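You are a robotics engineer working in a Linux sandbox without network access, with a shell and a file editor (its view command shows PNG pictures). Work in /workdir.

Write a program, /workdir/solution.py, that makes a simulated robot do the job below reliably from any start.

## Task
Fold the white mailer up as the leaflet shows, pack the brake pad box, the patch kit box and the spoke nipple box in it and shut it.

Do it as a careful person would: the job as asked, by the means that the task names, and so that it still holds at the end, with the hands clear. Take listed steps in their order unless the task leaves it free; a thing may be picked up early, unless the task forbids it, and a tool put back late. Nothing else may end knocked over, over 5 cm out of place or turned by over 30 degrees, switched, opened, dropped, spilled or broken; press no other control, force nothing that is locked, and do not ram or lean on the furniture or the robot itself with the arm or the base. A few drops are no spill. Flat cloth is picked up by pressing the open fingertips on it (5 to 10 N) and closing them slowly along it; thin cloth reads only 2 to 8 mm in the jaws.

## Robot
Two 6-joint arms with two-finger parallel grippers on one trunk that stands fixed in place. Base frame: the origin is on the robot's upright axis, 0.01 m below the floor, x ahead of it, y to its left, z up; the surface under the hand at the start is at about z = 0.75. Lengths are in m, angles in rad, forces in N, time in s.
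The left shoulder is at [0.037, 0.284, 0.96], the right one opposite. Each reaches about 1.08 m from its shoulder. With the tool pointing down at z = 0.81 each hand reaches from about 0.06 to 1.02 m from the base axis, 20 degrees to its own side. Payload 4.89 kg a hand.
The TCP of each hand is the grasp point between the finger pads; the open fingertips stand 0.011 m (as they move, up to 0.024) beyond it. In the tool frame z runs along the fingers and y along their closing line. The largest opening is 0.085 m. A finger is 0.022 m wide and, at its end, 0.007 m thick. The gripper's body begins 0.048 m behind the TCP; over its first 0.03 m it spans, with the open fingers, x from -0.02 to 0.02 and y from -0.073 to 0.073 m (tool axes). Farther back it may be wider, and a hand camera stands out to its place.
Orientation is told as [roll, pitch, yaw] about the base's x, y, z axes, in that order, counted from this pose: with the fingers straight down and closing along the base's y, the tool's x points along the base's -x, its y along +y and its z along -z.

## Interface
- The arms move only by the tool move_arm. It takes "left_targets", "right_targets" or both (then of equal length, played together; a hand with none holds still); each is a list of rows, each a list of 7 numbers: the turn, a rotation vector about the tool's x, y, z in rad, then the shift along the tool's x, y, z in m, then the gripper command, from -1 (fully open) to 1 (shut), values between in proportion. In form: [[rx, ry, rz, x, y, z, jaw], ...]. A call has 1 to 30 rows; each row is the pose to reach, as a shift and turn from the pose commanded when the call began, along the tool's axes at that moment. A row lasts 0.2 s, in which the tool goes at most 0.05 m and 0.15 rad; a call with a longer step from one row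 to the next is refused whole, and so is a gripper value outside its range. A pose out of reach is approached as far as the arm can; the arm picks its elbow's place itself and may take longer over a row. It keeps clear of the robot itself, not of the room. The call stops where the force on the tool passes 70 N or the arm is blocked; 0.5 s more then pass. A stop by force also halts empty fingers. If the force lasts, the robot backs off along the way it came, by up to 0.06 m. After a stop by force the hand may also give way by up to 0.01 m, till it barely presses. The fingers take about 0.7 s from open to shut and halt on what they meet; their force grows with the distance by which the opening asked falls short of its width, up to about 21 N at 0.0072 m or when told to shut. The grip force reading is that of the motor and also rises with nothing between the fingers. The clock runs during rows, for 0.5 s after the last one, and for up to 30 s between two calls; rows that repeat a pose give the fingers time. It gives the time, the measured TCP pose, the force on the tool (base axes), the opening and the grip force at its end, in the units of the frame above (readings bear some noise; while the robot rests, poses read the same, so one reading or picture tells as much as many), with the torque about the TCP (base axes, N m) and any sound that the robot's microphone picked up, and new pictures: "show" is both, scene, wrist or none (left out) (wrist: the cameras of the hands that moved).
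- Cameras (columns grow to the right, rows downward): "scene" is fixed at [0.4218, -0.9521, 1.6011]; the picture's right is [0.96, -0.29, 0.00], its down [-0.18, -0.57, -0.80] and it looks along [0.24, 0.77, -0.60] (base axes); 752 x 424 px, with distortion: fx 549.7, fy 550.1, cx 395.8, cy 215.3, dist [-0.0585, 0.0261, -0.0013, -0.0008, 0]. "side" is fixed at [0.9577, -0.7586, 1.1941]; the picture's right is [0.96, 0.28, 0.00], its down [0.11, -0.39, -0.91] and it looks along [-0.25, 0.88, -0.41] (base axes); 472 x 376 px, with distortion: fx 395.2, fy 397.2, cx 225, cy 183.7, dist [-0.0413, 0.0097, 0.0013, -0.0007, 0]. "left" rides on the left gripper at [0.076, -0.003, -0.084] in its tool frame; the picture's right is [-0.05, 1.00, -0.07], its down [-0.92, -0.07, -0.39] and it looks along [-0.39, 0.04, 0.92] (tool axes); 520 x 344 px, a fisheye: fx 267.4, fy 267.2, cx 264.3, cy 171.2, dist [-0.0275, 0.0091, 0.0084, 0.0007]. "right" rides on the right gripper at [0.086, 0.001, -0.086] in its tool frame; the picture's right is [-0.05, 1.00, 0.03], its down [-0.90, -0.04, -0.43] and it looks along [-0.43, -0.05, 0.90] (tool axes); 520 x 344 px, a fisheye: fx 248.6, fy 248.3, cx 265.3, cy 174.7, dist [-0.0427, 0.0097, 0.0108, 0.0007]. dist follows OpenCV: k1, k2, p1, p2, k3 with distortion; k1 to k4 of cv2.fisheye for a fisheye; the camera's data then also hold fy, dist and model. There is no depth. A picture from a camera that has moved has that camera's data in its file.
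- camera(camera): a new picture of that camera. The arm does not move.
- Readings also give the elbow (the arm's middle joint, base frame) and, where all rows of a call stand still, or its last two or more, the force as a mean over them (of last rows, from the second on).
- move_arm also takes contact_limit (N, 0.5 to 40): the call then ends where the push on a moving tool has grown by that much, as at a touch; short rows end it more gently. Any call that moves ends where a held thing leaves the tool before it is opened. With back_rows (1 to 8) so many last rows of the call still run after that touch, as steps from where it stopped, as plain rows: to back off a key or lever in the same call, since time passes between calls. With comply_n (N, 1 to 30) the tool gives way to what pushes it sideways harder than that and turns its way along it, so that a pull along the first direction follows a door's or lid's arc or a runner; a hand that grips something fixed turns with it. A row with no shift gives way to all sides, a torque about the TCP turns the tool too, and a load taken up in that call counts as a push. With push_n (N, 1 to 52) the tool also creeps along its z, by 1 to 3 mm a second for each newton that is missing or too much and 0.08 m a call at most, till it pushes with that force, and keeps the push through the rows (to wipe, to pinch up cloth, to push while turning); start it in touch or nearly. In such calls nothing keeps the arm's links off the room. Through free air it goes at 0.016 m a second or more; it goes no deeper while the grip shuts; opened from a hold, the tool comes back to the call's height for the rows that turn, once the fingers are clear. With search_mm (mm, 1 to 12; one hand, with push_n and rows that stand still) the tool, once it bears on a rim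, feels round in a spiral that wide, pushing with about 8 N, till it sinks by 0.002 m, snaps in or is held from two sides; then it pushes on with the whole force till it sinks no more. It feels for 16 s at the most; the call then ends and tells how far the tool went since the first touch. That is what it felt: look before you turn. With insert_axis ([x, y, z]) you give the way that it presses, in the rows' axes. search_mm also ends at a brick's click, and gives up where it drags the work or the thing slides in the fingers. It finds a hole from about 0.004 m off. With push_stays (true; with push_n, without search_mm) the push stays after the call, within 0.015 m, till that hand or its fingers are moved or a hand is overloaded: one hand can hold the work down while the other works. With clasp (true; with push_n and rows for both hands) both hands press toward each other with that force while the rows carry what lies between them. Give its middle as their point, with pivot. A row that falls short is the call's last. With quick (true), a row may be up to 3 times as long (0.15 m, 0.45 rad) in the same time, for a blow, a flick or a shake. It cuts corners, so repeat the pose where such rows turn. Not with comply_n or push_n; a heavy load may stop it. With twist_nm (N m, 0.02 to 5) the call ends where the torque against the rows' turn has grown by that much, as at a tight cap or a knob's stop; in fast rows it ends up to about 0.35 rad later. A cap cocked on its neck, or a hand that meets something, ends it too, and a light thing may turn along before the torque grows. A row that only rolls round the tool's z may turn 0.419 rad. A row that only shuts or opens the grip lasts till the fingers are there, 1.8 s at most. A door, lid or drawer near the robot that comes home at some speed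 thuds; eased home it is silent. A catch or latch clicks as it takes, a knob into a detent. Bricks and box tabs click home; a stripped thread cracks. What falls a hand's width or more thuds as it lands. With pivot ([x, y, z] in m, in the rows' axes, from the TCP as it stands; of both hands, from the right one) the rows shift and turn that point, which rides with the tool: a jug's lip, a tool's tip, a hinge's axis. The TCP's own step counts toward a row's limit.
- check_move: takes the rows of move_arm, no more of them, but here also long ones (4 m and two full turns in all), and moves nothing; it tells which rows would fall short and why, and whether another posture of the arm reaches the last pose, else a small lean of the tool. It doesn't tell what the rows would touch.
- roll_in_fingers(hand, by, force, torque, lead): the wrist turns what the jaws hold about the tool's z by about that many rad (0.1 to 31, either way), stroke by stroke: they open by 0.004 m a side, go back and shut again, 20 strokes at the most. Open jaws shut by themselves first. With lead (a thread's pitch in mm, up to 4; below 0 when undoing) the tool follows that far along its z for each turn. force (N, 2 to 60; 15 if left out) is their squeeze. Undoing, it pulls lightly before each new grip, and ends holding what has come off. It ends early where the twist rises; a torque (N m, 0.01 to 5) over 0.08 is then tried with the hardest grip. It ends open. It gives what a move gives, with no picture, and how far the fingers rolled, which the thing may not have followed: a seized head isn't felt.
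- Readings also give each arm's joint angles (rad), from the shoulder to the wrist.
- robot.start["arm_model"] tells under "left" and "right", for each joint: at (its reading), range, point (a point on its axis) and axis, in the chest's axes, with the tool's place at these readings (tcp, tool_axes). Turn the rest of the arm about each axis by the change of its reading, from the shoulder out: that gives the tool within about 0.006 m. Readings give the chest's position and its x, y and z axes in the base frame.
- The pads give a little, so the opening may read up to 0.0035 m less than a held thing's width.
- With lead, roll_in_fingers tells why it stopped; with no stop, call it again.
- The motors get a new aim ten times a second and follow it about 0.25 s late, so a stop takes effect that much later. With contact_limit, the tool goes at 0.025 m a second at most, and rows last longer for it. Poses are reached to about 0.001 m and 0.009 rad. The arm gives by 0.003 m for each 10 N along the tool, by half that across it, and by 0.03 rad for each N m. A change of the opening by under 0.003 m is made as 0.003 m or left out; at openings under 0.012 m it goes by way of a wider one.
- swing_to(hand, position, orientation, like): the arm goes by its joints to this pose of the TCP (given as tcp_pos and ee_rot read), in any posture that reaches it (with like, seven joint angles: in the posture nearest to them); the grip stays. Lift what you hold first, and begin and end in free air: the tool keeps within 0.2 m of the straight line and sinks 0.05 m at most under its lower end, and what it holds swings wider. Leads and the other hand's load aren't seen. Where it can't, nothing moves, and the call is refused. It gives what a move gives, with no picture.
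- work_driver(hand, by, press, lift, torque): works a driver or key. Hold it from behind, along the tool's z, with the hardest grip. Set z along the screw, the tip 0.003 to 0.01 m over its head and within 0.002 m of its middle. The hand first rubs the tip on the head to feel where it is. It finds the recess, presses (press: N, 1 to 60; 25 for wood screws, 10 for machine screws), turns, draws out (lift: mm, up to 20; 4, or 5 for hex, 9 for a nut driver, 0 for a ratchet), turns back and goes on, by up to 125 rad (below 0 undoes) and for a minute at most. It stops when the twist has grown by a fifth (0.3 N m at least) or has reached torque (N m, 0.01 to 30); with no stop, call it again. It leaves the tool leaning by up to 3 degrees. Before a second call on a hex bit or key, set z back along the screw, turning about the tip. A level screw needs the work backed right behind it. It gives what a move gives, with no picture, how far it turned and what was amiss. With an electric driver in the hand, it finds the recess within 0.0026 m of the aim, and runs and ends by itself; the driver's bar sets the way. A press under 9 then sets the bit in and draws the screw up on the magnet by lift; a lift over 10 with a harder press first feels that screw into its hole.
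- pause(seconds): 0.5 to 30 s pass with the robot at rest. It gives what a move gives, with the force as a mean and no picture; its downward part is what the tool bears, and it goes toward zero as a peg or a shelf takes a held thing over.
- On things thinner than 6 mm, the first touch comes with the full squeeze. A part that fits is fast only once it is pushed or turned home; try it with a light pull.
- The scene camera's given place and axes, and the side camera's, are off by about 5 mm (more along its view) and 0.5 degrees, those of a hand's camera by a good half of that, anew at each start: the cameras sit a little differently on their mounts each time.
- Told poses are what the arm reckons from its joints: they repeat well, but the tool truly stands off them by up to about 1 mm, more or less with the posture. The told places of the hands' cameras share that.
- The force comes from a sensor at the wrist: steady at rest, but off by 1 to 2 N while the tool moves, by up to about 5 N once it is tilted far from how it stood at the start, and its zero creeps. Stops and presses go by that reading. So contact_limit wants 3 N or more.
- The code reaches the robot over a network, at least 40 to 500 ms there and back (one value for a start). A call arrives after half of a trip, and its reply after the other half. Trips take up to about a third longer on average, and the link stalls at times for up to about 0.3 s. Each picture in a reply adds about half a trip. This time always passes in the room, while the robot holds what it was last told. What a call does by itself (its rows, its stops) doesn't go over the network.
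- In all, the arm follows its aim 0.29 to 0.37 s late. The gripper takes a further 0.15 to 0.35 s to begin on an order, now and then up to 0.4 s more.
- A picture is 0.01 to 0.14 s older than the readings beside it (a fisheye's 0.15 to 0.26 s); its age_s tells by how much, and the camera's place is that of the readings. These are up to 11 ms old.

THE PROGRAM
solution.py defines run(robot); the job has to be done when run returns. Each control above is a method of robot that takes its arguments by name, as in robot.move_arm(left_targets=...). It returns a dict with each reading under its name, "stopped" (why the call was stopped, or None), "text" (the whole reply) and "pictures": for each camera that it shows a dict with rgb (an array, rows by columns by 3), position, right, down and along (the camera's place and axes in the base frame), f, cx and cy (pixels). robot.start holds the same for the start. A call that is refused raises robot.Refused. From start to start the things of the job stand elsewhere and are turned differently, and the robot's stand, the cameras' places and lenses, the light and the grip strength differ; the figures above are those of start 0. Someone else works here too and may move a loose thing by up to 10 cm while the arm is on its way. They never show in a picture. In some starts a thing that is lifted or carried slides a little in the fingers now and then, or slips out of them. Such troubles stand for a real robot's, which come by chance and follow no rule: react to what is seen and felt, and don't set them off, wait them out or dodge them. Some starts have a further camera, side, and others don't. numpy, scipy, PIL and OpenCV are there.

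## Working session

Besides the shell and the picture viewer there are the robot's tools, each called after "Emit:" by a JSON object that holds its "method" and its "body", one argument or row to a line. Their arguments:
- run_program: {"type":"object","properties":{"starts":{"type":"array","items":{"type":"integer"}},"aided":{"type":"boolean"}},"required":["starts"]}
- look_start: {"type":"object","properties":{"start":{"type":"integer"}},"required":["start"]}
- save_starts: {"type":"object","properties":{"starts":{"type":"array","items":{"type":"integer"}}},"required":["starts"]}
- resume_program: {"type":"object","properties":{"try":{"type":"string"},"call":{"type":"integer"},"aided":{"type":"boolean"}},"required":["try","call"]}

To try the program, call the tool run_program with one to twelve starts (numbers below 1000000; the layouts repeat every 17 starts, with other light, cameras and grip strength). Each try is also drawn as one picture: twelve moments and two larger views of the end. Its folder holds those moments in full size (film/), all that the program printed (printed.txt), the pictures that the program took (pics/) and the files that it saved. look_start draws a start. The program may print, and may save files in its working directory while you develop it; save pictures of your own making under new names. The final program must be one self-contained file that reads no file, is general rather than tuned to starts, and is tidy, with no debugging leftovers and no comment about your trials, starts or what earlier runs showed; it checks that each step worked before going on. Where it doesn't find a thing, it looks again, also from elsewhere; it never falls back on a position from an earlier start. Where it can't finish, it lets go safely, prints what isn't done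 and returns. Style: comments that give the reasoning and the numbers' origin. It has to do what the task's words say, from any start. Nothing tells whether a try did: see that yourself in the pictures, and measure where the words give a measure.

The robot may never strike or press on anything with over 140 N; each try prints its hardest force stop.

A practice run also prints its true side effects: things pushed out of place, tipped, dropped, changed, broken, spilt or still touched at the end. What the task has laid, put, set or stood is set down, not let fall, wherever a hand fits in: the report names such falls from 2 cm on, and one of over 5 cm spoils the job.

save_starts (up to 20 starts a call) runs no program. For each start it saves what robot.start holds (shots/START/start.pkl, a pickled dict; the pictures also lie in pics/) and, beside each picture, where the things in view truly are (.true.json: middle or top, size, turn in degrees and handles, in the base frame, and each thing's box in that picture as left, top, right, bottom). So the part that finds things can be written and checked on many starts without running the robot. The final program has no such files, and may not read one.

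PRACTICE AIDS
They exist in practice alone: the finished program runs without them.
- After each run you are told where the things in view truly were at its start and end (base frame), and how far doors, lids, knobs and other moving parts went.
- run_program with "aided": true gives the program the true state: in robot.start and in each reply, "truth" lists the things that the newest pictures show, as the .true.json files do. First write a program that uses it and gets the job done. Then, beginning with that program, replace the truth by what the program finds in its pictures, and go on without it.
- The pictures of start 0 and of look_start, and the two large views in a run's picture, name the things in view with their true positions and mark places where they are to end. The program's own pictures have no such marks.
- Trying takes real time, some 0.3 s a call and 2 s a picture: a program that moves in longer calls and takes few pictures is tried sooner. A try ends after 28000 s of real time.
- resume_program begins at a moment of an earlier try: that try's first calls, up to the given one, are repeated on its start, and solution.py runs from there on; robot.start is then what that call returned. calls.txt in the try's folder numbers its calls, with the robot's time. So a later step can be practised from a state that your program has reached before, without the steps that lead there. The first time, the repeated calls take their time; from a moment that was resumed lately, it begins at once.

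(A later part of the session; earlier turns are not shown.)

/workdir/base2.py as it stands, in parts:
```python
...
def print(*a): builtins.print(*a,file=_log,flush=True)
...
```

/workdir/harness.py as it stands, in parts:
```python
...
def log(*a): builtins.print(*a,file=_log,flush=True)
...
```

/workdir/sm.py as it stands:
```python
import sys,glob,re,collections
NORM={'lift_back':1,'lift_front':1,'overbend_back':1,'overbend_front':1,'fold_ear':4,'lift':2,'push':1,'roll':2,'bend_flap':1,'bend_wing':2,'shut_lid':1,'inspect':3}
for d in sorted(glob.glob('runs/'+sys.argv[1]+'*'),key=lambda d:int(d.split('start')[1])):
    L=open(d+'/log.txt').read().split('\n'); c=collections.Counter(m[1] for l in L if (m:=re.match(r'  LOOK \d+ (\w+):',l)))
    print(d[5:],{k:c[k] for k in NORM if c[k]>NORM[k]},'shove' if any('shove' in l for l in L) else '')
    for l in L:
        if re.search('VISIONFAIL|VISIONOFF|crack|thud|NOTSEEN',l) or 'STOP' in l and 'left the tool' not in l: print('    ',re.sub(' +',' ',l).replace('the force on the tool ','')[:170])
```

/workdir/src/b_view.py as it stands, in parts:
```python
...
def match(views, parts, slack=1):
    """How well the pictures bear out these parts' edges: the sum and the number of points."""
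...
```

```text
truly, at the end (base frame, m): white mailer middle [0.525, 0.011, 0.742], turned -90.0 degrees; brake pad box middle [0.527, 0.063, 0.751], turned 180.0 degrees; white mailer inside top [0.529, 0.011, 0.743], turned -90.0 degrees; patch kit box middle [0.529, -0.038, 0.751], turned -180.0 degrees; spoke nipple box middle [0.529, 0.011, 0.752], turned -179.0 degrees; white mailer left wall top middle [0.525, 0.101, 0.807], turned to 93.0 degrees (shut 90.0, open 0.0); white mailer right wall top middle [0.526, -0.079, 0.807], turned to 92.7 degrees (shut 90.0, open 0.0); white mailer right front ear middle [0.494, -0.079, 0.773], turned to 89.5 degrees (shut 90.0, open 0.0); white mailer left front ear middle [0.493, 0.101, 0.773], turned to 89.5 degrees (shut 90.0, open 0.0); white mailer left outer wall middle [0.525, 0.105, 0.775], turned to 89.6 degrees (shut 90.0, open 0.0); white mailer right outer wall middle [0.526, -0.082, 0.775], turned to 89.6 degrees (shut 90.0, open 0.0); white mailer left lid wing middle [0.526, 0.093, 0.781], turned to 89.1 degrees (shut 90.0, open 0.0); white mailer right lid wing middle [0.527, -0.071, 0.78], turned to 89.1 degrees (shut 90.0, open 0.0); white mailer left inner wall middle [0.525, 0.097, 0.774], turned to 86.4 degrees (shut 90.0, open 0.0); white mailer right inner wall middle [0.526, -0.075, 0.775], turned to 86.7 degrees (shut 90.0, open 0.0); white mailer left back ear middle [0.556, 0.101, 0.772], turned to 89.5 degrees (shut 90.0, open 0.0)
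truly, parts that move: white mailer left inner wall turns from 90 (shut) to 0 (open) degrees: 0 at the start, 0 to 109.7 on the way, 86.4 at the end; white mailer left wall top turns from 90 (shut) to 0 (open) degrees: 0 at the start, -0.7 to 98.8 on the way, 93 at the end; white mailer left back ear turns from 90 (shut) to 0 (open) degrees: 0 at the start, -35.8 to 156.5 on the way, 89.5 at the end; white mailer left outer wall turns from 90 (shut) to 0 (open) degrees: -0 at the start, -0.4 to 90.4 on the way, 89.6 at the end; white mailer left lid wing turns from 90 (shut) to 0 (open) degrees: 0 at the start, 0 to 163.2 on the way, 89.1 at the end; white mailer right lid wing turns from 90 (shut) to 0 (open) degrees: 0 at the start, -0.5 to 165.3 on the way, 89.1 at the end; white mailer left front ear turns from 90 (shut) to 0 (open) degrees: -0 at the start, -24 to 161.6 on the way, 89.5 at the end; white mailer right back ear turns from 90 (shut) to 0 (open) degrees: 0 at the start, -35.8 to 157.6 on the way, 89.5 at the end
The mailer is folded, packed and shut.

start 591216: the program ran to its end; ended at 1186 s after 493 calls; force stops 0; side effects: none; picture: runs/081_start591216/film.png
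truly, at the start (base frame, m): white mailer middle [0.395, -0.101, 0.744], turned -58.0 degrees; brake pad box middle [0.42, 0.211, 0.75], turned -86.0 degrees; white mailer inside top [0.398, -0.099, 0.745], turned -58.0 degrees; patch kit box middle [0.381, -0.386, 0.751], turned -85.0 degrees; spoke nipple box middle [0.473, -0.386, 0.75], turned -131.0 degrees; white mailer lid middle [0.544, -0.008, 0.744], turned to -0.0 degrees (shut 90.0, open 0.0); white mailer tuck flap middle [0.615, 0.037, 0.744], turned to -0.0 degrees (shut 90.0, open 0.0); white mailer left lid wing middle [0.488, 0.082, 0.744], turned to 0.0 degrees (shut 90.0, open 0.0); white mailer back wall middle [0.47, -0.054, 0.744], turned to -0.0 degrees (shut 90.0, open 0.0); white mailer right lid wing middle [0.601, -0.098, 0.744], turned to 0.0 degrees (shut 90.0, open 0.0); white mailer left back ear middle [0.408, 0.043, 0.744], turned to 0.0 degrees (shut 90.0, open 0.0); white mailer right back ear middle [0.53, -0.152, 0.744], turned to 0.0 degrees (shut 90.0, open 0.0); orange t-shirt middle [0.565, -0.674, 0.772], its own corners (two of the hem, then the upper outer ends) [[0.49, -0.644, 0.744], [0.55, -0.701, 0.747], [0.543, -0.757, 0.743], [0.521, -0.579, 0.743]], the middle of its top edge [0.659, -0.71, 0.751], 18% lying open; mailer leaflet middle [0.826, -0.138, 0.875], turned -98.0 degrees; white mailer left outer wall middle [0.328, 0.006, 0.744], turned to -0.0 degrees (shut 90.0, open 0.0); white mailer right inner wall middle [0.499, -0.268, 0.744], turned to 0.0 degrees (shut 90.0, open 0.0)
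truly, at the end (base frame, m): white mailer middle [0.523, -0.078, 0.744], turned -91.0 degrees; brake pad box middle [0.526, -0.027, 0.753], turned -1.0 degrees; white mailer inside top [0.527, -0.078, 0.745], turned -91.0 degrees; patch kit box middle [0.525, -0.133, 0.754], turned 179.0 degrees; spoke nipple box middle [0.526, -0.078, 0.753], turned 179.0 degrees; white mailer right wall top middle [0.522, -0.168, 0.809], turned to 93.6 degrees (shut 90.0, open 0.0); white mailer left wall top middle [0.525, 0.012, 0.809], turned to 88.6 degrees (shut 90.0, open 0.0); white mailer right lid wing middle [0.518, -0.16, 0.797], turned to 89.5 degrees (shut 90.0, open 0.0); white mailer left lid wing middle [0.521, 0.004, 0.797], turned to 89.0 degrees (shut 90.0, open 0.0); white mailer right outer wall middle [0.521, -0.172, 0.777], turned to 89.6 degrees (shut 90.0, open 0.0); white mailer right front ear middle [0.49, -0.168, 0.775], turned to 89.5 degrees (shut 90.0, open 0.0); white mailer left front ear middle [0.493, 0.012, 0.775], turned to 89.5 degrees (shut 90.0, open 0.0); white mailer left outer wall middle [0.525, 0.015, 0.777], turned to 89.6 degrees (shut 90.0, open 0.0); white mailer right inner wall middle [0.522, -0.165, 0.777], turned to 85.7 degrees (shut 90.0, open 0.0); white mailer left inner wall middle [0.525, 0.008, 0.777], turned to 90.8 degrees (shut 90.0, open 0.0); white mailer right back ear middle [0.552, -0.169, 0.775], turned to 89.5 degrees (shut 90.0, open 0.0)
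truly, parts that move: white mailer lid turns from 90 (shut) to 0 (open) degrees: -0 at the start, -56.6 to 91.4 on the way, 77.1 at the end; white mailer tuck flap turns from 90 (shut) to 0 (open) degrees: -0 at the start, -0.4 to 150.5 on the way, 100 at the end; white mailer left lid wing turns from 90 (shut) to 0 (open) degrees: 0 at the start, 0 to 164 on the way, 89 at the end; white mailer back wall turns from 90 (shut) to 0 (open) degrees: -0 at the start, -0 to 92.4 on the way, 91.1 at the end; white mailer right lid wing turns from 90 (shut) to 0 (open) degrees: 0 at the start, -1.1 to 162.4 on the way, 89.5 at the end; white mailer left back ear turns from 90 (shut) to 0 (open) degrees: 0 at the start, -24.8 to 155.1 on the way, 89.5 at the end; white mailer right back ear turns from 90 (shut) to 0 (open) degrees: 0 at the start, -24.8 to 158.1 on the way, 89.5 at the end; white mailer left outer wall turns from 90 (shut) to 0 (open) degrees: -0 at the start, -0.6 to 90.4 on the way, 89.6 at the end
Stopped, because shutting the lid didn't work. Not done: shutting it

start 744156: the program ran to its end; ended at 1092 s after 462 calls; force stops 0; side effects: none; picture: runs/081_start744156/film.png
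truly, at the start (base frame, m): white mailer middle [0.422, -0.029, 0.735], turned -93.0 degrees; brake pad box middle [0.532, 0.232, 0.741], turned -41.0 degrees; white mailer inside top [0.426, -0.029, 0.737], turned -93.0 degrees; patch kit box middle [0.401, -0.374, 0.741], turned -106.0 degrees; spoke nipple box middle [0.504, -0.392, 0.742], turned -113.0 degrees; white mailer left back ear middle [0.516, 0.082, 0.735], turned to 0.0 degrees (shut 90.0, open 0.0); white mailer left lid wing middle [0.604, 0.068, 0.735], turned to 0.0 degrees (shut 90.0, open 0.0); white mailer left wall top middle [0.43, 0.133, 0.735], turned to 0.0 degrees (shut 90.0, open 0.0); white mailer left outer wall middle [0.429, 0.097, 0.735], turned to -0.0 degrees (shut 90.0, open 0.0); white mailer left inner wall middle [0.432, 0.168, 0.735], turned to 0.0 degrees (shut 90.0, open 0.0); white mailer back wall middle [0.511, -0.033, 0.735], turned to -0.0 degrees (shut 90.0, open 0.0); white mailer lid middle [0.598, -0.038, 0.735], turned to -0.0 degrees (shut 90.0, open 0.0); white mailer tuck flap middle [0.682, -0.042, 0.735], turned to -0.0 degrees (shut 90.0, open 0.0); white mailer left front ear middle [0.34, 0.091, 0.735], turned to -0.0 degrees (shut 90.0, open 0.0); white mailer right inner wall middle [0.412, -0.225, 0.735], turned to 0.0 degrees (shut 90.0, open 0.0); white mailer right wall top middle [0.414, -0.19, 0.735], turned to 0.0 degrees (shut 90.0, open 0.0)
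truly, at the end (base frame, m): white mailer middle [0.526, -0.068, 0.735], turned -90.0 degrees; brake pad box middle [0.528, -0.017, 0.744], turned 0.0 degrees; white mailer inside top [0.53, -0.068, 0.737], turned -90.0 degrees; patch kit box middle [0.531, -0.119, 0.744], turned -180.0 degrees; spoke nipple box middle [0.53, -0.068, 0.745], turned -180.0 degrees; white mailer left wall top middle [0.525, 0.022, 0.8], turned to 92.8 degrees (shut 90.0, open 0.0); white mailer right wall top middle [0.526, -0.158, 0.8], turned to 93.1 degrees (shut 90.0, open 0.0); white mailer left front ear middle [0.493, 0.022, 0.767], turned to 89.5 degrees (shut 90.0, open 0.0); white mailer right front ear middle [0.495, -0.158, 0.767], turned to 89.5 degrees (shut 90.0, open 0.0); white mailer left outer wall middle [0.525, 0.026, 0.768], turned to 89.6 degrees (shut 90.0, open 0.0); white mailer right outer wall middle [0.526, -0.161, 0.768], turned to 89.6 degrees (shut 90.0, open 0.0); white mailer left lid wing middle [0.526, 0.013, 0.774], turned to 92.1 degrees (shut 90.0, open 0.0); white mailer right lid wing middle [0.527, -0.149, 0.774], turned to 90.5 degrees (shut 90.0, open 0.0); white mailer left inner wall middle [0.525, 0.019, 0.768], turned to 86.5 degrees (shut 90.0, open 0.0); white mailer right inner wall middle [0.526, -0.154, 0.768], turned to 86.3 degrees (shut 90.0, open 0.0); white mailer left back ear middle [0.556, 0.023, 0.766], turned to 89.5 degrees (shut 90.0, open 0.0)
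truly, parts that move: white mailer left back ear turns from 90 (shut) to 0 (open) degrees: 0 at the start, -33.1 to 155.6 on the way, 89.5 at the end; white mailer left lid wing turns from 90 (shut) to 0 (open) degrees: 0 at the start, 0 to 168.5 on the way, 92.1 at the end; white mailer left wall top turns from 90 (shut) to 0 (open) degrees: 0 at the start, -0.7 to 99.1 on the way, 92.8 at the end; white mailer left outer wall turns from 90 (shut) to 0 (open) degrees: -0 at the start, -0.6 to 90.4 on the way, 89.6 at the end; white mailer left inner wall turns from 90 (shut) to 0 (open) degrees: 0 at the start, 0 to 109.2 on the way, 86.5 at the end; white mailer back wall turns from 90 (shut) to 0 (open) degrees: -0 at the start, -0 to 91.4 on the way, 91.1 at the end; white mailer lid turns from 90 (shut) to 0 (open) degrees: -0 at the start, -58.2 to 91.2 on the way, 91.2 at the end; white mailer tuck flap turns from 90 (shut) to 0 (open) degrees: -0 at the start, -0.3 to 117.4 on the way, 88.4 at the end
The mailer is folded, packed and shut.

start 391391: the program ran to its end; ended at 994 s after 454 calls; force stops 0; side effects: none; picture: runs/081_start391391/film.png
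truly, at the start (base frame, m): white mailer middle [0.609, 0.014, 0.751], turned -75.0 degrees; brake pad box middle [0.556, 0.347, 0.758], turned 41.0 degrees; white mailer inside top [0.613, 0.015, 0.753], turned -75.0 degrees; patch kit box middle [0.716, -0.285, 0.757], turned -100.0 degrees; spoke nipple box middle [0.855, -0.164, 0.758], turned -88.0 degrees; white mailer left inner wall middle [0.559, 0.205, 0.751], turned to 0.0 degrees (shut 90.0, open 0.0); white mailer left wall top middle [0.568, 0.171, 0.751], turned to 0.0 degrees (shut 90.0, open 0.0); white mailer left outer wall middle [0.577, 0.136, 0.751], turned to -0.0 degrees (shut 90.0, open 0.0); white mailer left back ear middle [0.665, 0.148, 0.751], turned to 0.0 degrees (shut 90.0, open 0.0); white mailer right inner wall middle [0.659, -0.176, 0.751], turned to 0.0 degrees (shut 90.0, open 0.0); white mailer left lid wing middle [0.753, 0.162, 0.751], turned to 0.0 degrees (shut 90.0, open 0.0); white mailer left front ear middle [0.495, 0.103, 0.751], turned to -0.0 degrees (shut 90.0, open 0.0); white mailer right wall top middle [0.65, -0.142, 0.751], turned to 0.0 degrees (shut 90.0, open 0.0); white mailer right outer wall middle [0.641, -0.108, 0.751], turned to -0.0 degrees (shut 90.0, open 0.0); white mailer back wall middle [0.695, 0.037, 0.751], turned to -0.0 degrees (shut 90.0, open 0.0); white mailer right back ear middle [0.723, -0.075, 0.751], turned to 0.0 degrees (shut 90.0, open 0.0)
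truly, at the end (base frame, m): white mailer middle [0.616, -0.01, 0.751], turned -91.0 degrees; brake pad box middle [0.62, 0.043, 0.761], turned -2.0 degrees; white mailer inside top [0.62, -0.01, 0.753], turned -91.0 degrees; patch kit box middle [0.619, -0.061, 0.76], turned 178.0 degrees; spoke nipple box middle [0.618, -0.01, 0.761], turned 178.0 degrees; white mailer right wall top middle [0.614, -0.1, 0.816], turned to 93.1 degrees (shut 90.0, open 0.0); white mailer left wall top middle [0.619, 0.08, 0.816], turned to 92.0 degrees (shut 90.0, open 0.0); white mailer left front ear middle [0.587, 0.081, 0.783], turned to 89.5 degrees (shut 90.0, open 0.0); white mailer right front ear middle [0.582, -0.099, 0.783], turned to 89.5 degrees (shut 90.0, open 0.0); white mailer right outer wall middle [0.614, -0.104, 0.784], turned to 89.6 degrees (shut 90.0, open 0.0); white mailer left outer wall middle [0.619, 0.083, 0.784], turned to 89.6 degrees (shut 90.0, open 0.0); white mailer right lid wing middle [0.616, -0.092, 0.79], turned to 89.1 degrees (shut 90.0, open 0.0); white mailer left lid wing middle [0.62, 0.072, 0.79], turned to 89.1 degrees (shut 90.0, open 0.0); white mailer right inner wall middle [0.614, -0.096, 0.784], turned to 86.3 degrees (shut 90.0, open 0.0); white mailer left inner wall middle [0.618, 0.076, 0.784], turned to 87.4 degrees (shut 90.0, open 0.0); white mailer right back ear middle [0.645, -0.101, 0.782], turned to 89.5 degrees (shut 90.0, open 0.0)
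truly, parts that move: white mailer left inner wall turns from 90 (shut) to 0 (open) degrees: 0 at the start, 0 to 109.7 on the way, 87.4 at the end; white mailer left wall top turns from 90 (shut) to 0 (open) degrees: 0 at the start, 0 to 99 on the way, 92 at the end; white mailer left outer wall turns from 90 (shut) to 0 (open) degrees: -0 at the start, -0 to 90.4 on the way, 89.6 at the end; white mailer left back ear turns from 90 (shut) to 0 (open) degrees: 0 at the start, -38.4 to 155.7 on the way, 89.5 at the end; white mailer right inner wall turns from 90 (shut) to 0 (open) degrees: 0 at the start, 0 to 100.2 on the way, 86.3 at the end; white mailer left lid wing turns from 90 (shut) to 0 (open) degrees: 0 at the start, -0.6 to 164.1 on the way, 89.1 at the end; white mailer left front ear turns from 90 (shut) to 0 (open) degrees: -0 at the start, -22.3 to 165.8 on the way, 89.5 at the end; white mailer right wall top turns from 90 (shut) to 0 (open) degrees: 0 at the start, -0.7 to 99.3 on the way, 93.1 at the end
The mailer is folded, packed and shut.

start 160568: the program ran to its end; ended at 925 s after 462 calls; force stops 0; side effects: none; picture: runs/081_start160568/film.png
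truly, at the start (base frame, m): white mailer middle [0.581, 0.047, 0.738], turned -93.0 degrees; brake pad box middle [0.728, 0.329, 0.745], turned 144.0 degrees; white mailer inside top [0.585, 0.047, 0.74], turned -93.0 degrees; patch kit box middle [0.55, -0.243, 0.745], turned -144.0 degrees; spoke nipple box middle [0.624, -0.326, 0.745], turned -118.0 degrees; white mailer left inner wall middle [0.59, 0.244, 0.738], turned to 0.0 degrees (shut 90.0, open 0.0); white mailer right inner wall middle [0.571, -0.15, 0.738], turned to 0.0 degrees (shut 90.0, open 0.0); white mailer left wall top middle [0.588, 0.209, 0.738], turned to 0.0 degrees (shut 90.0, open 0.0); white mailer left back ear middle [0.674, 0.158, 0.738], turned to 0.0 degrees (shut 90.0, open 0.0); white mailer left outer wall middle [0.587, 0.173, 0.738], turned to -0.0 degrees (shut 90.0, open 0.0); white mailer right wall top middle [0.573, -0.115, 0.738], turned to 0.0 degrees (shut 90.0, open 0.0); white mailer right outer wall middle [0.575, -0.079, 0.738], turned to -0.0 degrees (shut 90.0, open 0.0); white mailer left lid wing middle [0.762, 0.144, 0.738], turned to 0.0 degrees (shut 90.0, open 0.0); white mailer left front ear middle [0.499, 0.166, 0.738], turned to -0.0 degrees (shut 90.0, open 0.0); white mailer right front ear middle [0.488, -0.064, 0.738], turned to -0.0 degrees (shut 90.0, open 0.0); white mailer right back ear middle [0.663, -0.072, 0.738], turned to 0.0 degrees (shut 90.0, open 0.0)
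truly, at the end (base frame, m): white mailer middle [0.587, 0.047, 0.738], turned -90.0 degrees; brake pad box middle [0.591, 0.096, 0.748], turned 179.0 degrees; white mailer inside top [0.591, 0.047, 0.74], turned -90.0 degrees; patch kit box middle [0.59, -0.003, 0.748], turned 179.0 degrees; spoke nipple box middle [0.59, 0.047, 0.748], turned 179.0 degrees; white mailer left wall top middle [0.588, 0.137, 0.803], turned to 90.8 degrees (shut 90.0, open 0.0); white mailer right wall top middle [0.586, -0.043, 0.803], turned to 93.6 degrees (shut 90.0, open 0.0); white mailer left front ear middle [0.556, 0.137, 0.77], turned to 89.5 degrees (shut 90.0, open 0.0); white mailer right front ear middle [0.555, -0.043, 0.77], turned to 89.5 degrees (shut 90.0, open 0.0); white mailer left outer wall middle [0.588, 0.14, 0.771], turned to 89.6 degrees (shut 90.0, open 0.0); white mailer right outer wall middle [0.586, -0.047, 0.771], turned to 89.6 degrees (shut 90.0, open 0.0); white mailer left lid wing middle [0.589, 0.129, 0.777], turned to 89.8 degrees (shut 90.0, open 0.0); white mailer right lid wing middle [0.588, -0.036, 0.777], turned to 89.1 degrees (shut 90.0, open 0.0); white mailer left inner wall middle [0.588, 0.133, 0.771], turned to 88.6 degrees (shut 90.0, open 0.0); white mailer right inner wall middle [0.586, -0.04, 0.771], turned to 85.8 degrees (shut 90.0, open 0.0); white mailer right back ear middle [0.617, -0.044, 0.769], turned to 89.5 degrees (shut 90.0, open 0.0)
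truly, parts that move: white mailer left inner wall turns from 90 (shut) to 0 (open) degrees: 0 at the start, 0 to 110 on the way, 88.6 at the end; white mailer right inner wall turns from 90 (shut) to 0 (open) degrees: 0 at the start, 0 to 103.4 on the way, 85.8 at the end; white mailer left wall top turns from 90 (shut) to 0 (open) degrees: 0 at the start, 0 to 99.2 on the way, 90.8 at the end; white mailer left back ear turns from 90 (shut) to 0 (open) degrees: 0 at the start, -29.9 to 155.1 on the way, 89.5 at the end; white mailer left outer wall turns from 90 (shut) to 0 (open) degrees: -0 at the start, -0 to 90.3 on the way, 89.6 at the end; white mailer right wall top turns from 90 (shut) to 0 (open) degrees: 0 at the start, -0.7 to 99.3 on the way, 93.6 at the end; white mailer right outer wall turns from 90 (shut) to 0 (open) degrees: -0 at the start, -0.4 to 90.4 on the way, 89.6 at the end; white mailer left lid wing turns from 90 (shut) to 0 (open) degrees: 0 at the start, -0.3 to 162 on the way, 89.8 at the end
The mailer is folded, packed and shut.

start 426891: the program ran to its end; ended at 979 s after 466 calls; force stops 0; side effects: none; picture: runs/081_start426891/film.png
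truly, at the start (base frame, m): white mailer middle [0.434, -0.068, 0.742], turned -108.0 degrees; brake pad box middle [0.454, 0.364, 0.748], turned -168.0 degrees; white mailer inside top [0.438, -0.069, 0.743], turned -108.0 degrees; patch kit box middle [0.438, -0.323, 0.748], turned -99.0 degrees; spoke nipple box middle [0.579, -0.305, 0.749], turned -84.0 degrees; orange t-shirt middle [0.682, -0.564, 0.77], its own corners (two of the hem, then the upper outer ends) [[0.605, -0.542, 0.742], [0.671, -0.592, 0.745], [0.67, -0.649, 0.741], [0.628, -0.474, 0.741]], the middle of its top edge [0.781, -0.589, 0.749], 18% lying open; white mailer left inner wall middle [0.496, 0.119, 0.742], turned to 0.0 degrees (shut 90.0, open 0.0); white mailer left wall top middle [0.485, 0.086, 0.742], turned to 0.0 degrees (shut 90.0, open 0.0); white mailer left back ear middle [0.553, 0.014, 0.742], turned to 0.0 degrees (shut 90.0, open 0.0); white mailer left outer wall middle [0.474, 0.052, 0.742], turned to -0.0 degrees (shut 90.0, open 0.0); white mailer left lid wing middle [0.635, -0.023, 0.742], turned to 0.0 degrees (shut 90.0, open 0.0); white mailer left front ear middle [0.387, 0.069, 0.742], turned to -0.0 degrees (shut 90.0, open 0.0); white mailer back wall middle [0.518, -0.096, 0.742], turned to -0.0 degrees (shut 90.0, open 0.0); white mailer lid middle [0.601, -0.123, 0.742], turned to -0.0 degrees (shut 90.0, open 0.0); white mailer right lid wing middle [0.568, -0.224, 0.742], turned to 0.0 degrees (shut 90.0, open 0.0); white mailer front wall middle [0.35, -0.039, 0.742], turned to 0.0 degrees (shut 90.0, open 0.0)
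truly, at the end (base frame, m): white mailer middle [0.527, 0.015, 0.742], turned -90.0 degrees; brake pad box middle [0.53, 0.066, 0.751], turned 179.0 degrees; white mailer inside top [0.531, 0.015, 0.743], turned -90.0 degrees; patch kit box middle [0.531, -0.039, 0.751], turned -179.0 degrees; spoke nipple box middle [0.53, 0.015, 0.752], turned 179.0 degrees; white mailer right wall top middle [0.526, -0.076, 0.807], turned to 91.6 degrees (shut 90.0, open 0.0); white mailer left wall top middle [0.527, 0.105, 0.807], turned to 92.4 degrees (shut 90.0, open 0.0); white mailer left front ear middle [0.496, 0.105, 0.773], turned to 89.5 degrees (shut 90.0, open 0.0); white mailer right front ear middle [0.494, -0.075, 0.773], turned to 89.5 degrees (shut 90.0, open 0.0); white mailer right outer wall middle [0.526, -0.079, 0.775], turned to 89.6 degrees (shut 90.0, open 0.0); white mailer left outer wall middle [0.527, 0.108, 0.775], turned to 89.6 degrees (shut 90.0, open 0.0); white mailer right lid wing middle [0.527, -0.068, 0.78], turned to 89.1 degrees (shut 90.0, open 0.0); white mailer left lid wing middle [0.528, 0.097, 0.781], turned to 89.1 degrees (shut 90.0, open 0.0); white mailer right inner wall middle [0.526, -0.072, 0.775], turned to 87.7 degrees (shut 90.0, open 0.0); white mailer left inner wall middle [0.527, 0.101, 0.775], turned to 86.9 degrees (shut 90.0, open 0.0); white mailer right back ear middle [0.557, -0.076, 0.772], turned to 89.5 degrees (shut 90.0, open 0.0)
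truly, parts that move: white mailer left inner wall turns from 90 (shut) to 0 (open) degrees: 0 at the start, 0 to 109.7 on the way, 86.9 at the end; white mailer left wall top turns from 90 (shut) to 0 (open) degrees: 0 at the start, -0.7 to 98.5 on the way, 92.4 at the end; white mailer left back ear turns from 90 (shut) to 0 (open) degrees: 0 at the start, -29.4 to 155.4 on the way, 89.5 at the end; white mailer left outer wall turns from 90 (shut) to 0 (open) degrees: -0 at the start, -0.6 to 90.4 on the way, 89.6 at the end; white mailer left lid wing turns from 90 (shut) to 0 (open) degrees: 0 at the start, -0.1 to 163.6 on the way, 89.1 at the end; white mailer left front ear turns from 90 (shut) to 0 (open) degrees: -0 at the start, -22.2 to 161.5 on the way, 89.5 at the end; white mailer back wall turns from 90 (shut) to 0 (open) degrees: -0 at the start, -0 to 92.4 on the way, 91.1 at the end; white mailer lid turns from 90 (shut) to 0 (open) degrees: -0 at the start, -58.7 to 91.2 on the way, 91.2 at the end
The mailer is folded, packed and shut.

start 13794: the program ran to its end; ended at 908 s after 455 calls; force stops 0; side effects: none; picture: runs/081_start13794/film.png
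truly, at the start (base frame, m): white mailer middle [0.395, -0.101, 0.744], turned -58.0 degrees; brake pad box middle [0.42, 0.211, 0.75], turned -86.0 degrees; white mailer inside top [0.398, -0.099, 0.745], turned -58.0 degrees; patch kit box middle [0.381, -0.386, 0.751], turned -85.0 degrees; spoke nipple box middle [0.473, -0.386, 0.75], turned -131.0 degrees; white mailer lid middle [0.544, -0.008, 0.744], turned to -0.0 degrees (shut 90.0, open 0.0); white mailer tuck flap middle [0.615, 0.037, 0.744], turned to -0.0 degrees (shut 90.0, open 0.0); white mailer right lid wing middle [0.601, -0.098, 0.744], turned to 0.0 degrees (shut 90.0, open 0.0); white mailer back wall middle [0.47, -0.054, 0.744], turned to -0.0 degrees (shut 90.0, open 0.0); white mailer left lid wing middle [0.488, 0.082, 0.744], turned to 0.0 degrees (shut 90.0, open 0.0); white mailer right back ear middle [0.53, -0.152, 0.744], turned to 0.0 degrees (shut 90.0, open 0.0); orange t-shirt middle [0.565, -0.674, 0.772], its own corners (two of the hem, then the upper outer ends) [[0.49, -0.644, 0.744], [0.55, -0.701, 0.747], [0.543, -0.757, 0.743], [0.521, -0.579, 0.743]], the middle of its top edge [0.659, -0.71, 0.751], 18% lying open; white mailer left back ear middle [0.408, 0.043, 0.744], turned to 0.0 degrees (shut 90.0, open 0.0); white mailer right inner wall middle [0.499, -0.268, 0.744], turned to 0.0 degrees (shut 90.0, open 0.0); mailer leaflet middle [0.826, -0.138, 0.875], turned -98.0 degrees; white mailer right outer wall middle [0.461, -0.208, 0.744], turned to -0.0 degrees (shut 90.0, open 0.0)
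truly, at the end (base frame, m): white mailer middle [0.526, -0.077, 0.744], turned -91.0 degrees; brake pad box middle [0.529, -0.024, 0.753], turned -1.0 degrees; white mailer inside top [0.53, -0.077, 0.745], turned -91.0 degrees; patch kit box middle [0.528, -0.132, 0.754], turned 179.0 degrees; spoke nipple box middle [0.529, -0.076, 0.753], turned 179.0 degrees; white mailer right wall top middle [0.525, -0.167, 0.809], turned to 93.2 degrees (shut 90.0, open 0.0); white mailer left wall top middle [0.527, 0.013, 0.809], turned to 91.7 degrees (shut 90.0, open 0.0); white mailer left front ear middle [0.495, 0.014, 0.775], turned to 89.5 degrees (shut 90.0, open 0.0); white mailer right front ear middle [0.493, -0.167, 0.775], turned to 89.5 degrees (shut 90.0, open 0.0); white mailer right outer wall middle [0.525, -0.17, 0.777], turned to 89.6 degrees (shut 90.0, open 0.0); white mailer left outer wall middle [0.527, 0.017, 0.777], turned to 89.6 degrees (shut 90.0, open 0.0); white mailer right lid wing middle [0.526, -0.159, 0.783], turned to 89.1 degrees (shut 90.0, open 0.0); white mailer left lid wing middle [0.528, 0.005, 0.783], turned to 89.1 degrees (shut 90.0, open 0.0); white mailer left inner wall middle [0.527, 0.01, 0.777], turned to 87.6 degrees (shut 90.0, open 0.0); white mailer right inner wall middle [0.525, -0.163, 0.777], turned to 86.2 degrees (shut 90.0, open 0.0); white mailer right back ear middle [0.556, -0.167, 0.775], turned to 89.5 degrees (shut 90.0, open 0.0)
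truly, parts that move: white mailer lid turns from 90 (shut) to 0 (open) degrees: -0 at the start, -54 to 91.3 on the way, 91.3 at the end; white mailer tuck flap turns from 90 (shut) to 0 (open) degrees: -0 at the start, -0.6 to 118.3 on the way, 88.3 at the end; white mailer right lid wing turns from 90 (shut) to 0 (open) degrees: 0 at the start, -0.4 to 163 on the way, 89.1 at the end; white mailer back wall turns from 90 (shut) to 0 (open) degrees: -0 at the start, -0 to 92.4 on the way, 91 at the end; white mailer left lid wing turns from 90 (shut) to 0 (open) degrees: 0 at the start, 0 to 166 on the way, 89.1 at the end; white mailer right back ear turns from 90 (shut) to 0 (open) degrees: 0 at the start, -17 to 156.7 on the way, 89.5 at the end; white mailer left back ear turns from 90 (shut) to 0 (open) degrees: 0 at the start, -17 to 156.7 on the way, 89.5 at the end; white mailer right inner wall turns from 90 (shut) to 0 (open) degrees: 0 at the start, 0 to 100.5 on the way, 86.2 at the end
The mailer is folded, packed and shut.

start 419218: the program ran to its end; ended at 990 s after 511 calls; force stops 0; side effects: none; picture: runs/081_start419218/film.png
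truly, at the start (base frame, m): white mailer middle [0.422, -0.029, 0.735], turned -93.0 degrees; brake pad box middle [0.532, 0.232, 0.741], turned -41.0 degrees; white mailer inside top [0.426, -0.029, 0.737], turned -93.0 degrees; patch kit box middle [0.401, -0.374, 0.741], turned -106.0 degrees; spoke nipple box middle [0.504, -0.392, 0.742], turned -113.0 degrees; white mailer left back ear middle [0.516, 0.082, 0.735], turned to 0.0 degrees (shut 90.0, open 0.0); white mailer left lid wing middle [0.604, 0.068, 0.735], turned to 0.0 degrees (shut 90.0, open 0.0); white mailer back wall middle [0.511, -0.033, 0.735], turned to -0.0 degrees (shut 90.0, open 0.0); white mailer lid middle [0.598, -0.038, 0.735], turned to -0.0 degrees (shut 90.0, open 0.0); white mailer left outer wall middle [0.429, 0.097, 0.735], turned to -0.0 degrees (shut 90.0, open 0.0); white mailer left wall top middle [0.43, 0.133, 0.735], turned to 0.0 degrees (shut 90.0, open 0.0); white mailer right inner wall middle [0.412, -0.225, 0.735], turned to 0.0 degrees (shut 90.0, open 0.0); white mailer left inner wall middle [0.432, 0.168, 0.735], turned to 0.0 degrees (shut 90.0, open 0.0); white mailer tuck flap middle [0.682, -0.042, 0.735], turned to -0.0 degrees (shut 90.0, open 0.0); white mailer right wall top middle [0.414, -0.19, 0.735], turned to 0.0 degrees (shut 90.0, open 0.0); white mailer right back ear middle [0.504, -0.148, 0.735], turned to 0.0 degrees (shut 90.0, open 0.0)
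truly, at the end (base frame, m): white mailer middle [0.531, -0.067, 0.735], turned -91.0 degrees; brake pad box middle [0.535, -0.017, 0.744], turned -1.0 degrees; patch kit box middle [0.535, -0.118, 0.744], turned 179.0 degrees; spoke nipple box middle [0.534, -0.067, 0.745], turned 179.0 degrees; white mailer right wall top middle [0.53, -0.157, 0.8], turned to 93.0 degrees (shut 90.0, open 0.0); white mailer left wall top middle [0.532, 0.023, 0.8], turned to 91.7 degrees (shut 90.0, open 0.0); white mailer right front ear middle [0.498, -0.157, 0.767], turned to 89.5 degrees (shut 90.0, open 0.0); white mailer left front ear middle [0.5, 0.023, 0.767], turned to 89.5 degrees (shut 90.0, open 0.0); white mailer right outer wall middle [0.53, -0.161, 0.768], turned to 89.6 degrees (shut 90.0, open 0.0); white mailer left outer wall middle [0.532, 0.026, 0.768], turned to 89.6 degrees (shut 90.0, open 0.0); white mailer right lid wing middle [0.532, -0.149, 0.775], turned to 89.1 degrees (shut 90.0, open 0.0); white mailer left lid wing middle [0.533, 0.015, 0.775], turned to 89.1 degrees (shut 90.0, open 0.0); white mailer right inner wall middle [0.53, -0.153, 0.768], turned to 86.4 degrees (shut 90.0, open 0.0); white mailer left inner wall middle [0.532, 0.019, 0.768], turned to 87.7 degrees (shut 90.0, open 0.0); white mailer left back ear middle [0.563, 0.023, 0.766], turned to 89.5 degrees (shut 90.0, open 0.0); white mailer lid middle [0.532, -0.067, 0.799], turned to 91.0 degrees (shut 90.0, open 0.0)
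truly, parts that move: white mailer left back ear turns from 90 (shut) to 0 (open) degrees: 0 at the start, -36.8 to 155.1 on the way, 89.5 at the end; white mailer left lid wing turns from 90 (shut) to 0 (open) degrees: 0 at the start, 0 to 162.6 on the way, 89.1 at the end; white mailer back wall turns from 90 (shut) to 0 (open) degrees: -0 at the start, -0 to 92.4 on the way, 90.4 at the end; white mailer lid turns from 90 (shut) to 0 (open) degrees: -0 at the start, -59.4 to 91 on the way, 91 at the end; white mailer left outer wall turns from 90 (shut) to 0 (open) degrees: -0 at the start, -0.4 to 90.3 on the way, 89.6 at the end; white mailer left wall top turns from 90 (shut) to 0 (open) degrees: 0 at the start, -0.7 to 99 on the way, 91.7 at the end; white mailer right inner wall turns from 90 (shut) to 0 (open) degrees: 0 at the start, 0 to 109.6 on the way, 86.4 at the end; white mailer left inner wall turns from 90 (shut) to 0 (open) degrees: 0 at the start, -1.6 to 109.5 on the way, 87.7 at the end
The mailer is folded, packed and shut.

start 539304: the program ran to its end; ended at 1089 s after 458 calls; force stops 0; side effects: none; picture: runs/081_start539304/film.png
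truly, at the start (base frame, m): white mailer middle [0.432, 0.057, 0.732], turned -105.0 degrees; brake pad box middle [0.389, 0.396, 0.739], turned -99.0 degrees; white mailer inside top [0.436, 0.056, 0.733], turned -105.0 degrees; patch kit box middle [0.492, -0.264, 0.738], turned -90.0 degrees; spoke nipple box middle [0.619, -0.265, 0.739], turned -56.0 degrees; white mailer left inner wall middle [0.483, 0.248, 0.732], turned to 0.0 degrees (shut 90.0, open 0.0); orange t-shirt middle [0.749, -0.453, 0.76], its own corners (two of the hem, then the upper outer ends) [[0.669, -0.443, 0.732], [0.742, -0.483, 0.735], [0.748, -0.54, 0.731], [0.682, -0.373, 0.731]], the middle of its top edge [0.849, -0.465, 0.739], 18% lying open; white mailer left wall top middle [0.474, 0.214, 0.732], turned to 0.0 degrees (shut 90.0, open 0.0); white mailer left back ear middle [0.546, 0.146, 0.732], turned to 0.0 degrees (shut 90.0, open 0.0); white mailer left lid wing middle [0.63, 0.115, 0.732], turned to 0.0 degrees (shut 90.0, open 0.0); white mailer right lid wing middle [0.576, -0.09, 0.732], turned to 0.0 degrees (shut 90.0, open 0.0); white mailer left outer wall middle [0.465, 0.179, 0.732], turned to -0.0 degrees (shut 90.0, open 0.0); mailer leaflet middle [0.867, 0.135, 0.863], turned -101.0 degrees; white mailer right back ear middle [0.488, -0.076, 0.732], turned to 0.0 degrees (shut 90.0, open 0.0); white mailer left front ear middle [0.377, 0.191, 0.732], turned to -0.0 degrees (shut 90.0, open 0.0); white mailer tuck flap middle [0.684, -0.009, 0.732], turned to -0.0 degrees (shut 90.0, open 0.0)
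truly, at the end (base frame, m): white mailer middle [0.522, 0.033, 0.732], turned -90.0 degrees; brake pad box middle [0.526, 0.086, 0.742], turned -1.0 degrees; white mailer inside top [0.526, 0.033, 0.733], turned -90.0 degrees; patch kit box middle [0.527, -0.023, 0.741], turned -180.0 degrees; spoke nipple box middle [0.526, 0.032, 0.742], turned 0.0 degrees; white mailer left wall top middle [0.521, 0.123, 0.797], turned to 92.5 degrees (shut 90.0, open 0.0); white mailer right wall top middle [0.523, -0.057, 0.797], turned to 91.0 degrees (shut 90.0, open 0.0); white mailer left front ear middle [0.49, 0.123, 0.763], turned to 89.5 degrees (shut 90.0, open 0.0); white mailer left outer wall middle [0.521, 0.127, 0.764], turned to 89.6 degrees (shut 90.0, open 0.0); white mailer right front ear middle [0.491, -0.057, 0.763], turned to 89.5 degrees (shut 90.0, open 0.0); white mailer left lid wing middle [0.523, 0.115, 0.77], turned to 89.1 degrees (shut 90.0, open 0.0); white mailer right outer wall middle [0.523, -0.06, 0.764], turned to 89.6 degrees (shut 90.0, open 0.0); white mailer left inner wall middle [0.521, 0.119, 0.764], turned to 86.9 degrees (shut 90.0, open 0.0); white mailer right lid wing middle [0.524, -0.049, 0.77], turned to 89.1 degrees (shut 90.0, open 0.0); white mailer right inner wall middle [0.523, -0.053, 0.765], turned to 88.4 degrees (shut 90.0, open 0.0); white mailer left back ear middle [0.552, 0.123, 0.762], turned to 89.5 degrees (shut 90.0, open 0.0)
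truly, parts that move: white mailer left inner wall turns from 90 (shut) to 0 (open) degrees: 0 at the start, 0 to 109.7 on the way, 86.9 at the end; white mailer left wall top turns from 90 (shut) to 0 (open) degrees: 0 at the start, 0 to 98.7 on the way, 92.5 at the end; white mailer left back ear turns from 90 (shut) to 0 (open) degrees: 0 at the start, -28 to 154.8 on the way, 89.5 at the end; white mailer left lid wing turns from 90 (shut) to 0 (open) degrees: 0 at the start, -0.8 to 163 on the way, 89.1 at the end; white mailer right lid wing turns from 90 (shut) to 0 (open) degrees: 0 at the start, 0 to 162.5 on the way, 89.1 at the end; white mailer left outer wall turns from 90 (shut) to 0 (open) degrees: -0 at the start, -0 to 90.3 on the way, 89.6 at the end; white mailer right back ear turns from 90 (shut) to 0 (open) degrees: 0 at the start, -28 to 154.6 on the way, 89.5 at the end; white mailer left front ear turns from 90 (shut) to 0 (open) degrees: -0 at the start, -18.9 to 160.6 on the way, 89.5 at the end
The mailer is folded, packed and shut.

start 307028: the program ran to its end; ended at 1112 s after 452 calls; force stops 0; side effects: none; picture: runs/081_start307028/film.png
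truly, at the start (base frame, m): white mailer middle [0.704, 0.06, 0.744], turned -99.0 degrees; brake pad box middle [0.871, 0.329, 0.751], turned -3.0 degrees; white mailer inside top [0.708, 0.059, 0.745], turned -99.0 degrees; patch kit box middle [0.562, -0.2, 0.75], turned -128.0 degrees; spoke nipple box middle [0.661, -0.278, 0.751], turned -135.0 degrees; white mailer right inner wall middle [0.675, -0.135, 0.744], turned to 0.0 degrees (shut 90.0, open 0.0); white mailer right wall top middle [0.68, -0.1, 0.744], turned to 0.0 degrees (shut 90.0, open 0.0); white mailer right outer wall middle [0.685, -0.065, 0.744], turned to -0.0 degrees (shut 90.0, open 0.0); white mailer left front ear middle [0.634, 0.187, 0.744], turned to -0.0 degrees (shut 90.0, open 0.0); white mailer right back ear middle [0.774, -0.067, 0.744], turned to 0.0 degrees (shut 90.0, open 0.0); white mailer left inner wall middle [0.733, 0.255, 0.744], turned to 0.0 degrees (shut 90.0, open 0.0); white mailer right front ear middle [0.6, -0.041, 0.744], turned to -0.0 degrees (shut 90.0, open 0.0); white mailer left wall top middle [0.728, 0.22, 0.744], turned to 0.0 degrees (shut 90.0, open 0.0); white mailer left outer wall middle [0.723, 0.185, 0.744], turned to -0.0 degrees (shut 90.0, open 0.0); white mailer front wall middle [0.616, 0.073, 0.744], turned to 0.0 degrees (shut 90.0, open 0.0); white mailer right lid wing middle [0.863, -0.071, 0.744], turned to 0.0 degrees (shut 90.0, open 0.0)
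truly, at the end (base frame, m): white mailer middle [0.711, 0.018, 0.744], turned -90.0 degrees; brake pad box middle [0.713, 0.07, 0.754], turned 0.0 degrees; white mailer inside top [0.715, 0.018, 0.745], turned -90.0 degrees; patch kit box middle [0.716, -0.036, 0.753], turned -180.0 degrees; spoke nipple box middle [0.714, 0.018, 0.754], turned 180.0 degrees; white mailer right wall top middle [0.711, -0.072, 0.809], turned to 89.5 degrees (shut 90.0, open 0.0); white mailer left wall top middle [0.71, 0.108, 0.809], turned to 90.3 degrees (shut 90.0, open 0.0); white mailer right front ear middle [0.679, -0.072, 0.775], turned to 89.5 degrees (shut 90.0, open 0.0); white mailer right outer wall middle [0.711, -0.076, 0.777], turned to 89.6 degrees (shut 90.0, open 0.0); white mailer left front ear middle [0.678, 0.108, 0.775], turned to 89.5 degrees (shut 90.0, open 0.0); white mailer left outer wall middle [0.71, 0.111, 0.777], turned to 89.6 degrees (shut 90.0, open 0.0); white mailer right lid wing middle [0.712, -0.064, 0.783], turned to 91.0 degrees (shut 90.0, open 0.0); white mailer left lid wing middle [0.711, 0.1, 0.783], turned to 89.2 degrees (shut 90.0, open 0.0); white mailer right inner wall middle [0.711, -0.069, 0.777], turned to 89.8 degrees (shut 90.0, open 0.0); white mailer left inner wall middle [0.71, 0.104, 0.777], turned to 89.0 degrees (shut 90.0, open 0.0); white mailer right back ear middle [0.742, -0.072, 0.775], turned to 89.5 degrees (shut 90.0, open 0.0)
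truly, parts that move: white mailer right inner wall turns from 90 (shut) to 0 (open) degrees: 0 at the start, 0 to 109.1 on the way, 89.8 at the end; white mailer right wall top turns from 90 (shut) to 0 (open) degrees: 0 at the start, -0.7 to 99.2 on the way, 89.5 at the end; white mailer right outer wall turns from 90 (shut) to 0 (open) degrees: -0 at the start, -0.2 to 90.4 on the way, 89.6 at the end; white mailer left front ear turns from 90 (shut) to 0 (open) degrees: -0 at the start, -23.6 to 161.4 on the way, 89.5 at the end; white mailer right back ear turns from 90 (shut) to 0 (open) degrees: 0 at the start, -26.1 to 153.7 on the way, 89.5 at the end; white mailer left inner wall turns from 90 (shut) to 0 (open) degrees: 0 at the start, 0 to 109.3 on the way, 89 at the end; white mailer right front ear turns from 90 (shut) to 0 (open) degrees: -0 at the start, -23.6 to 160.7 on the way, 89.5 at the end; white mailer left wall top turns from 90 (shut) to 0 (open) degrees: 0 at the start, 0 to 95 on the way, 90.3 at the end
The mailer is folded, packed and shut.
```

```bash
cd /workdir
cat > chk.sh <<'EOF'
#!/bin/bash
python3 sm.py $1 | sed "s/'bend_wing': 4//" | cut -c1-200
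for d in runs/$1_*; do echo -n "${d#runs/$1_start}: clicks "; grep -E "roll_side|seat_side" $d/log.txt | grep -o click | wc -l | tr '\n' ' '; grep -v -E "roll_side|seat_side" $d/log.txt | grep -E "click|thud|crack" | awk '{printf "%s%s:%s ",$1,$2,$NF}'; python3 - <<EOP
import re,numpy as np
b=[]
for l in open('$d/log.txt'):
    m=re.match(r'\[(\d+)\|\d+\] (\w+):\d+ .*?F\[(.*?)\]',l)
    if m and m[2]!='pin': b.append((round(np.linalg.norm([float(x) for x in m[3].split()])),m[2]))
print(' maxF',sorted(b)[-1:])
EOP
done
EOF
chmod +x chk.sh; ./chk.sh 081
```

```text
081_start13794 {} 
081_start160568 {} 
081_start301379 {} 
081_start307028 {} 
081_start391391 {} 
      SPOT 81 spoke [ 208.5 -231.2 78.2 54.2 40.8] ERR[12.9 -0.3 -0.6 -1.8 -0.2] VISIONOFF
081_start419218 {'lift': 3, } 
081_start426891 {} 
081_start530417 {'roll': 3, } 
      SPOT 81 spoke [ 205.2 -235.4 78.3 54.1 40.8] ERR[12.3 0.1 0.6 -1.9 -0.2] VISIONOFF
081_start539304 {} 
081_start591216 {'bend_flap': 2, , 'shut_lid': 5} 
      SPOT 78 spoke [ -87.8 -292.9 11. 52.2 37.7] ERR[ 9.3 -5.5 -5.2 -6.8 -5.3] VISIONOFF
081_start734200 {} 
      SPOT 89 spoke [ 211.4 -179. -61.1 50.1 39.2] ERR[10.8 3.2 6. -2.9 1.2] VISIONOFF
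081_start744156 {} 
13794: clicks 4  maxF [(34, 'overbend_back')]
160568: clicks 4  maxF [(31, 'lift_front')]
301379: clicks 4  maxF [(31, 'lift_front')]
307028: clicks 4  maxF [(31, 'lift_front')]
391391: clicks 4  maxF [(32, 'lift_front')]
419218: clicks 4  maxF [(30, 'lift_front')]
426891: clicks 4  maxF [(32, 'overbend_back')]
530417: clicks 4  maxF [(42, 'seat_side')]
539304: clicks 4  maxF [(31, 'overbend_back')]
591216: clicks 4  maxF [(30, 'overbend_back')]
734200: clicks 4  maxF [(32, 'overbend_back')]
744156: clicks 4  maxF [(32, 'lift_front')]
```

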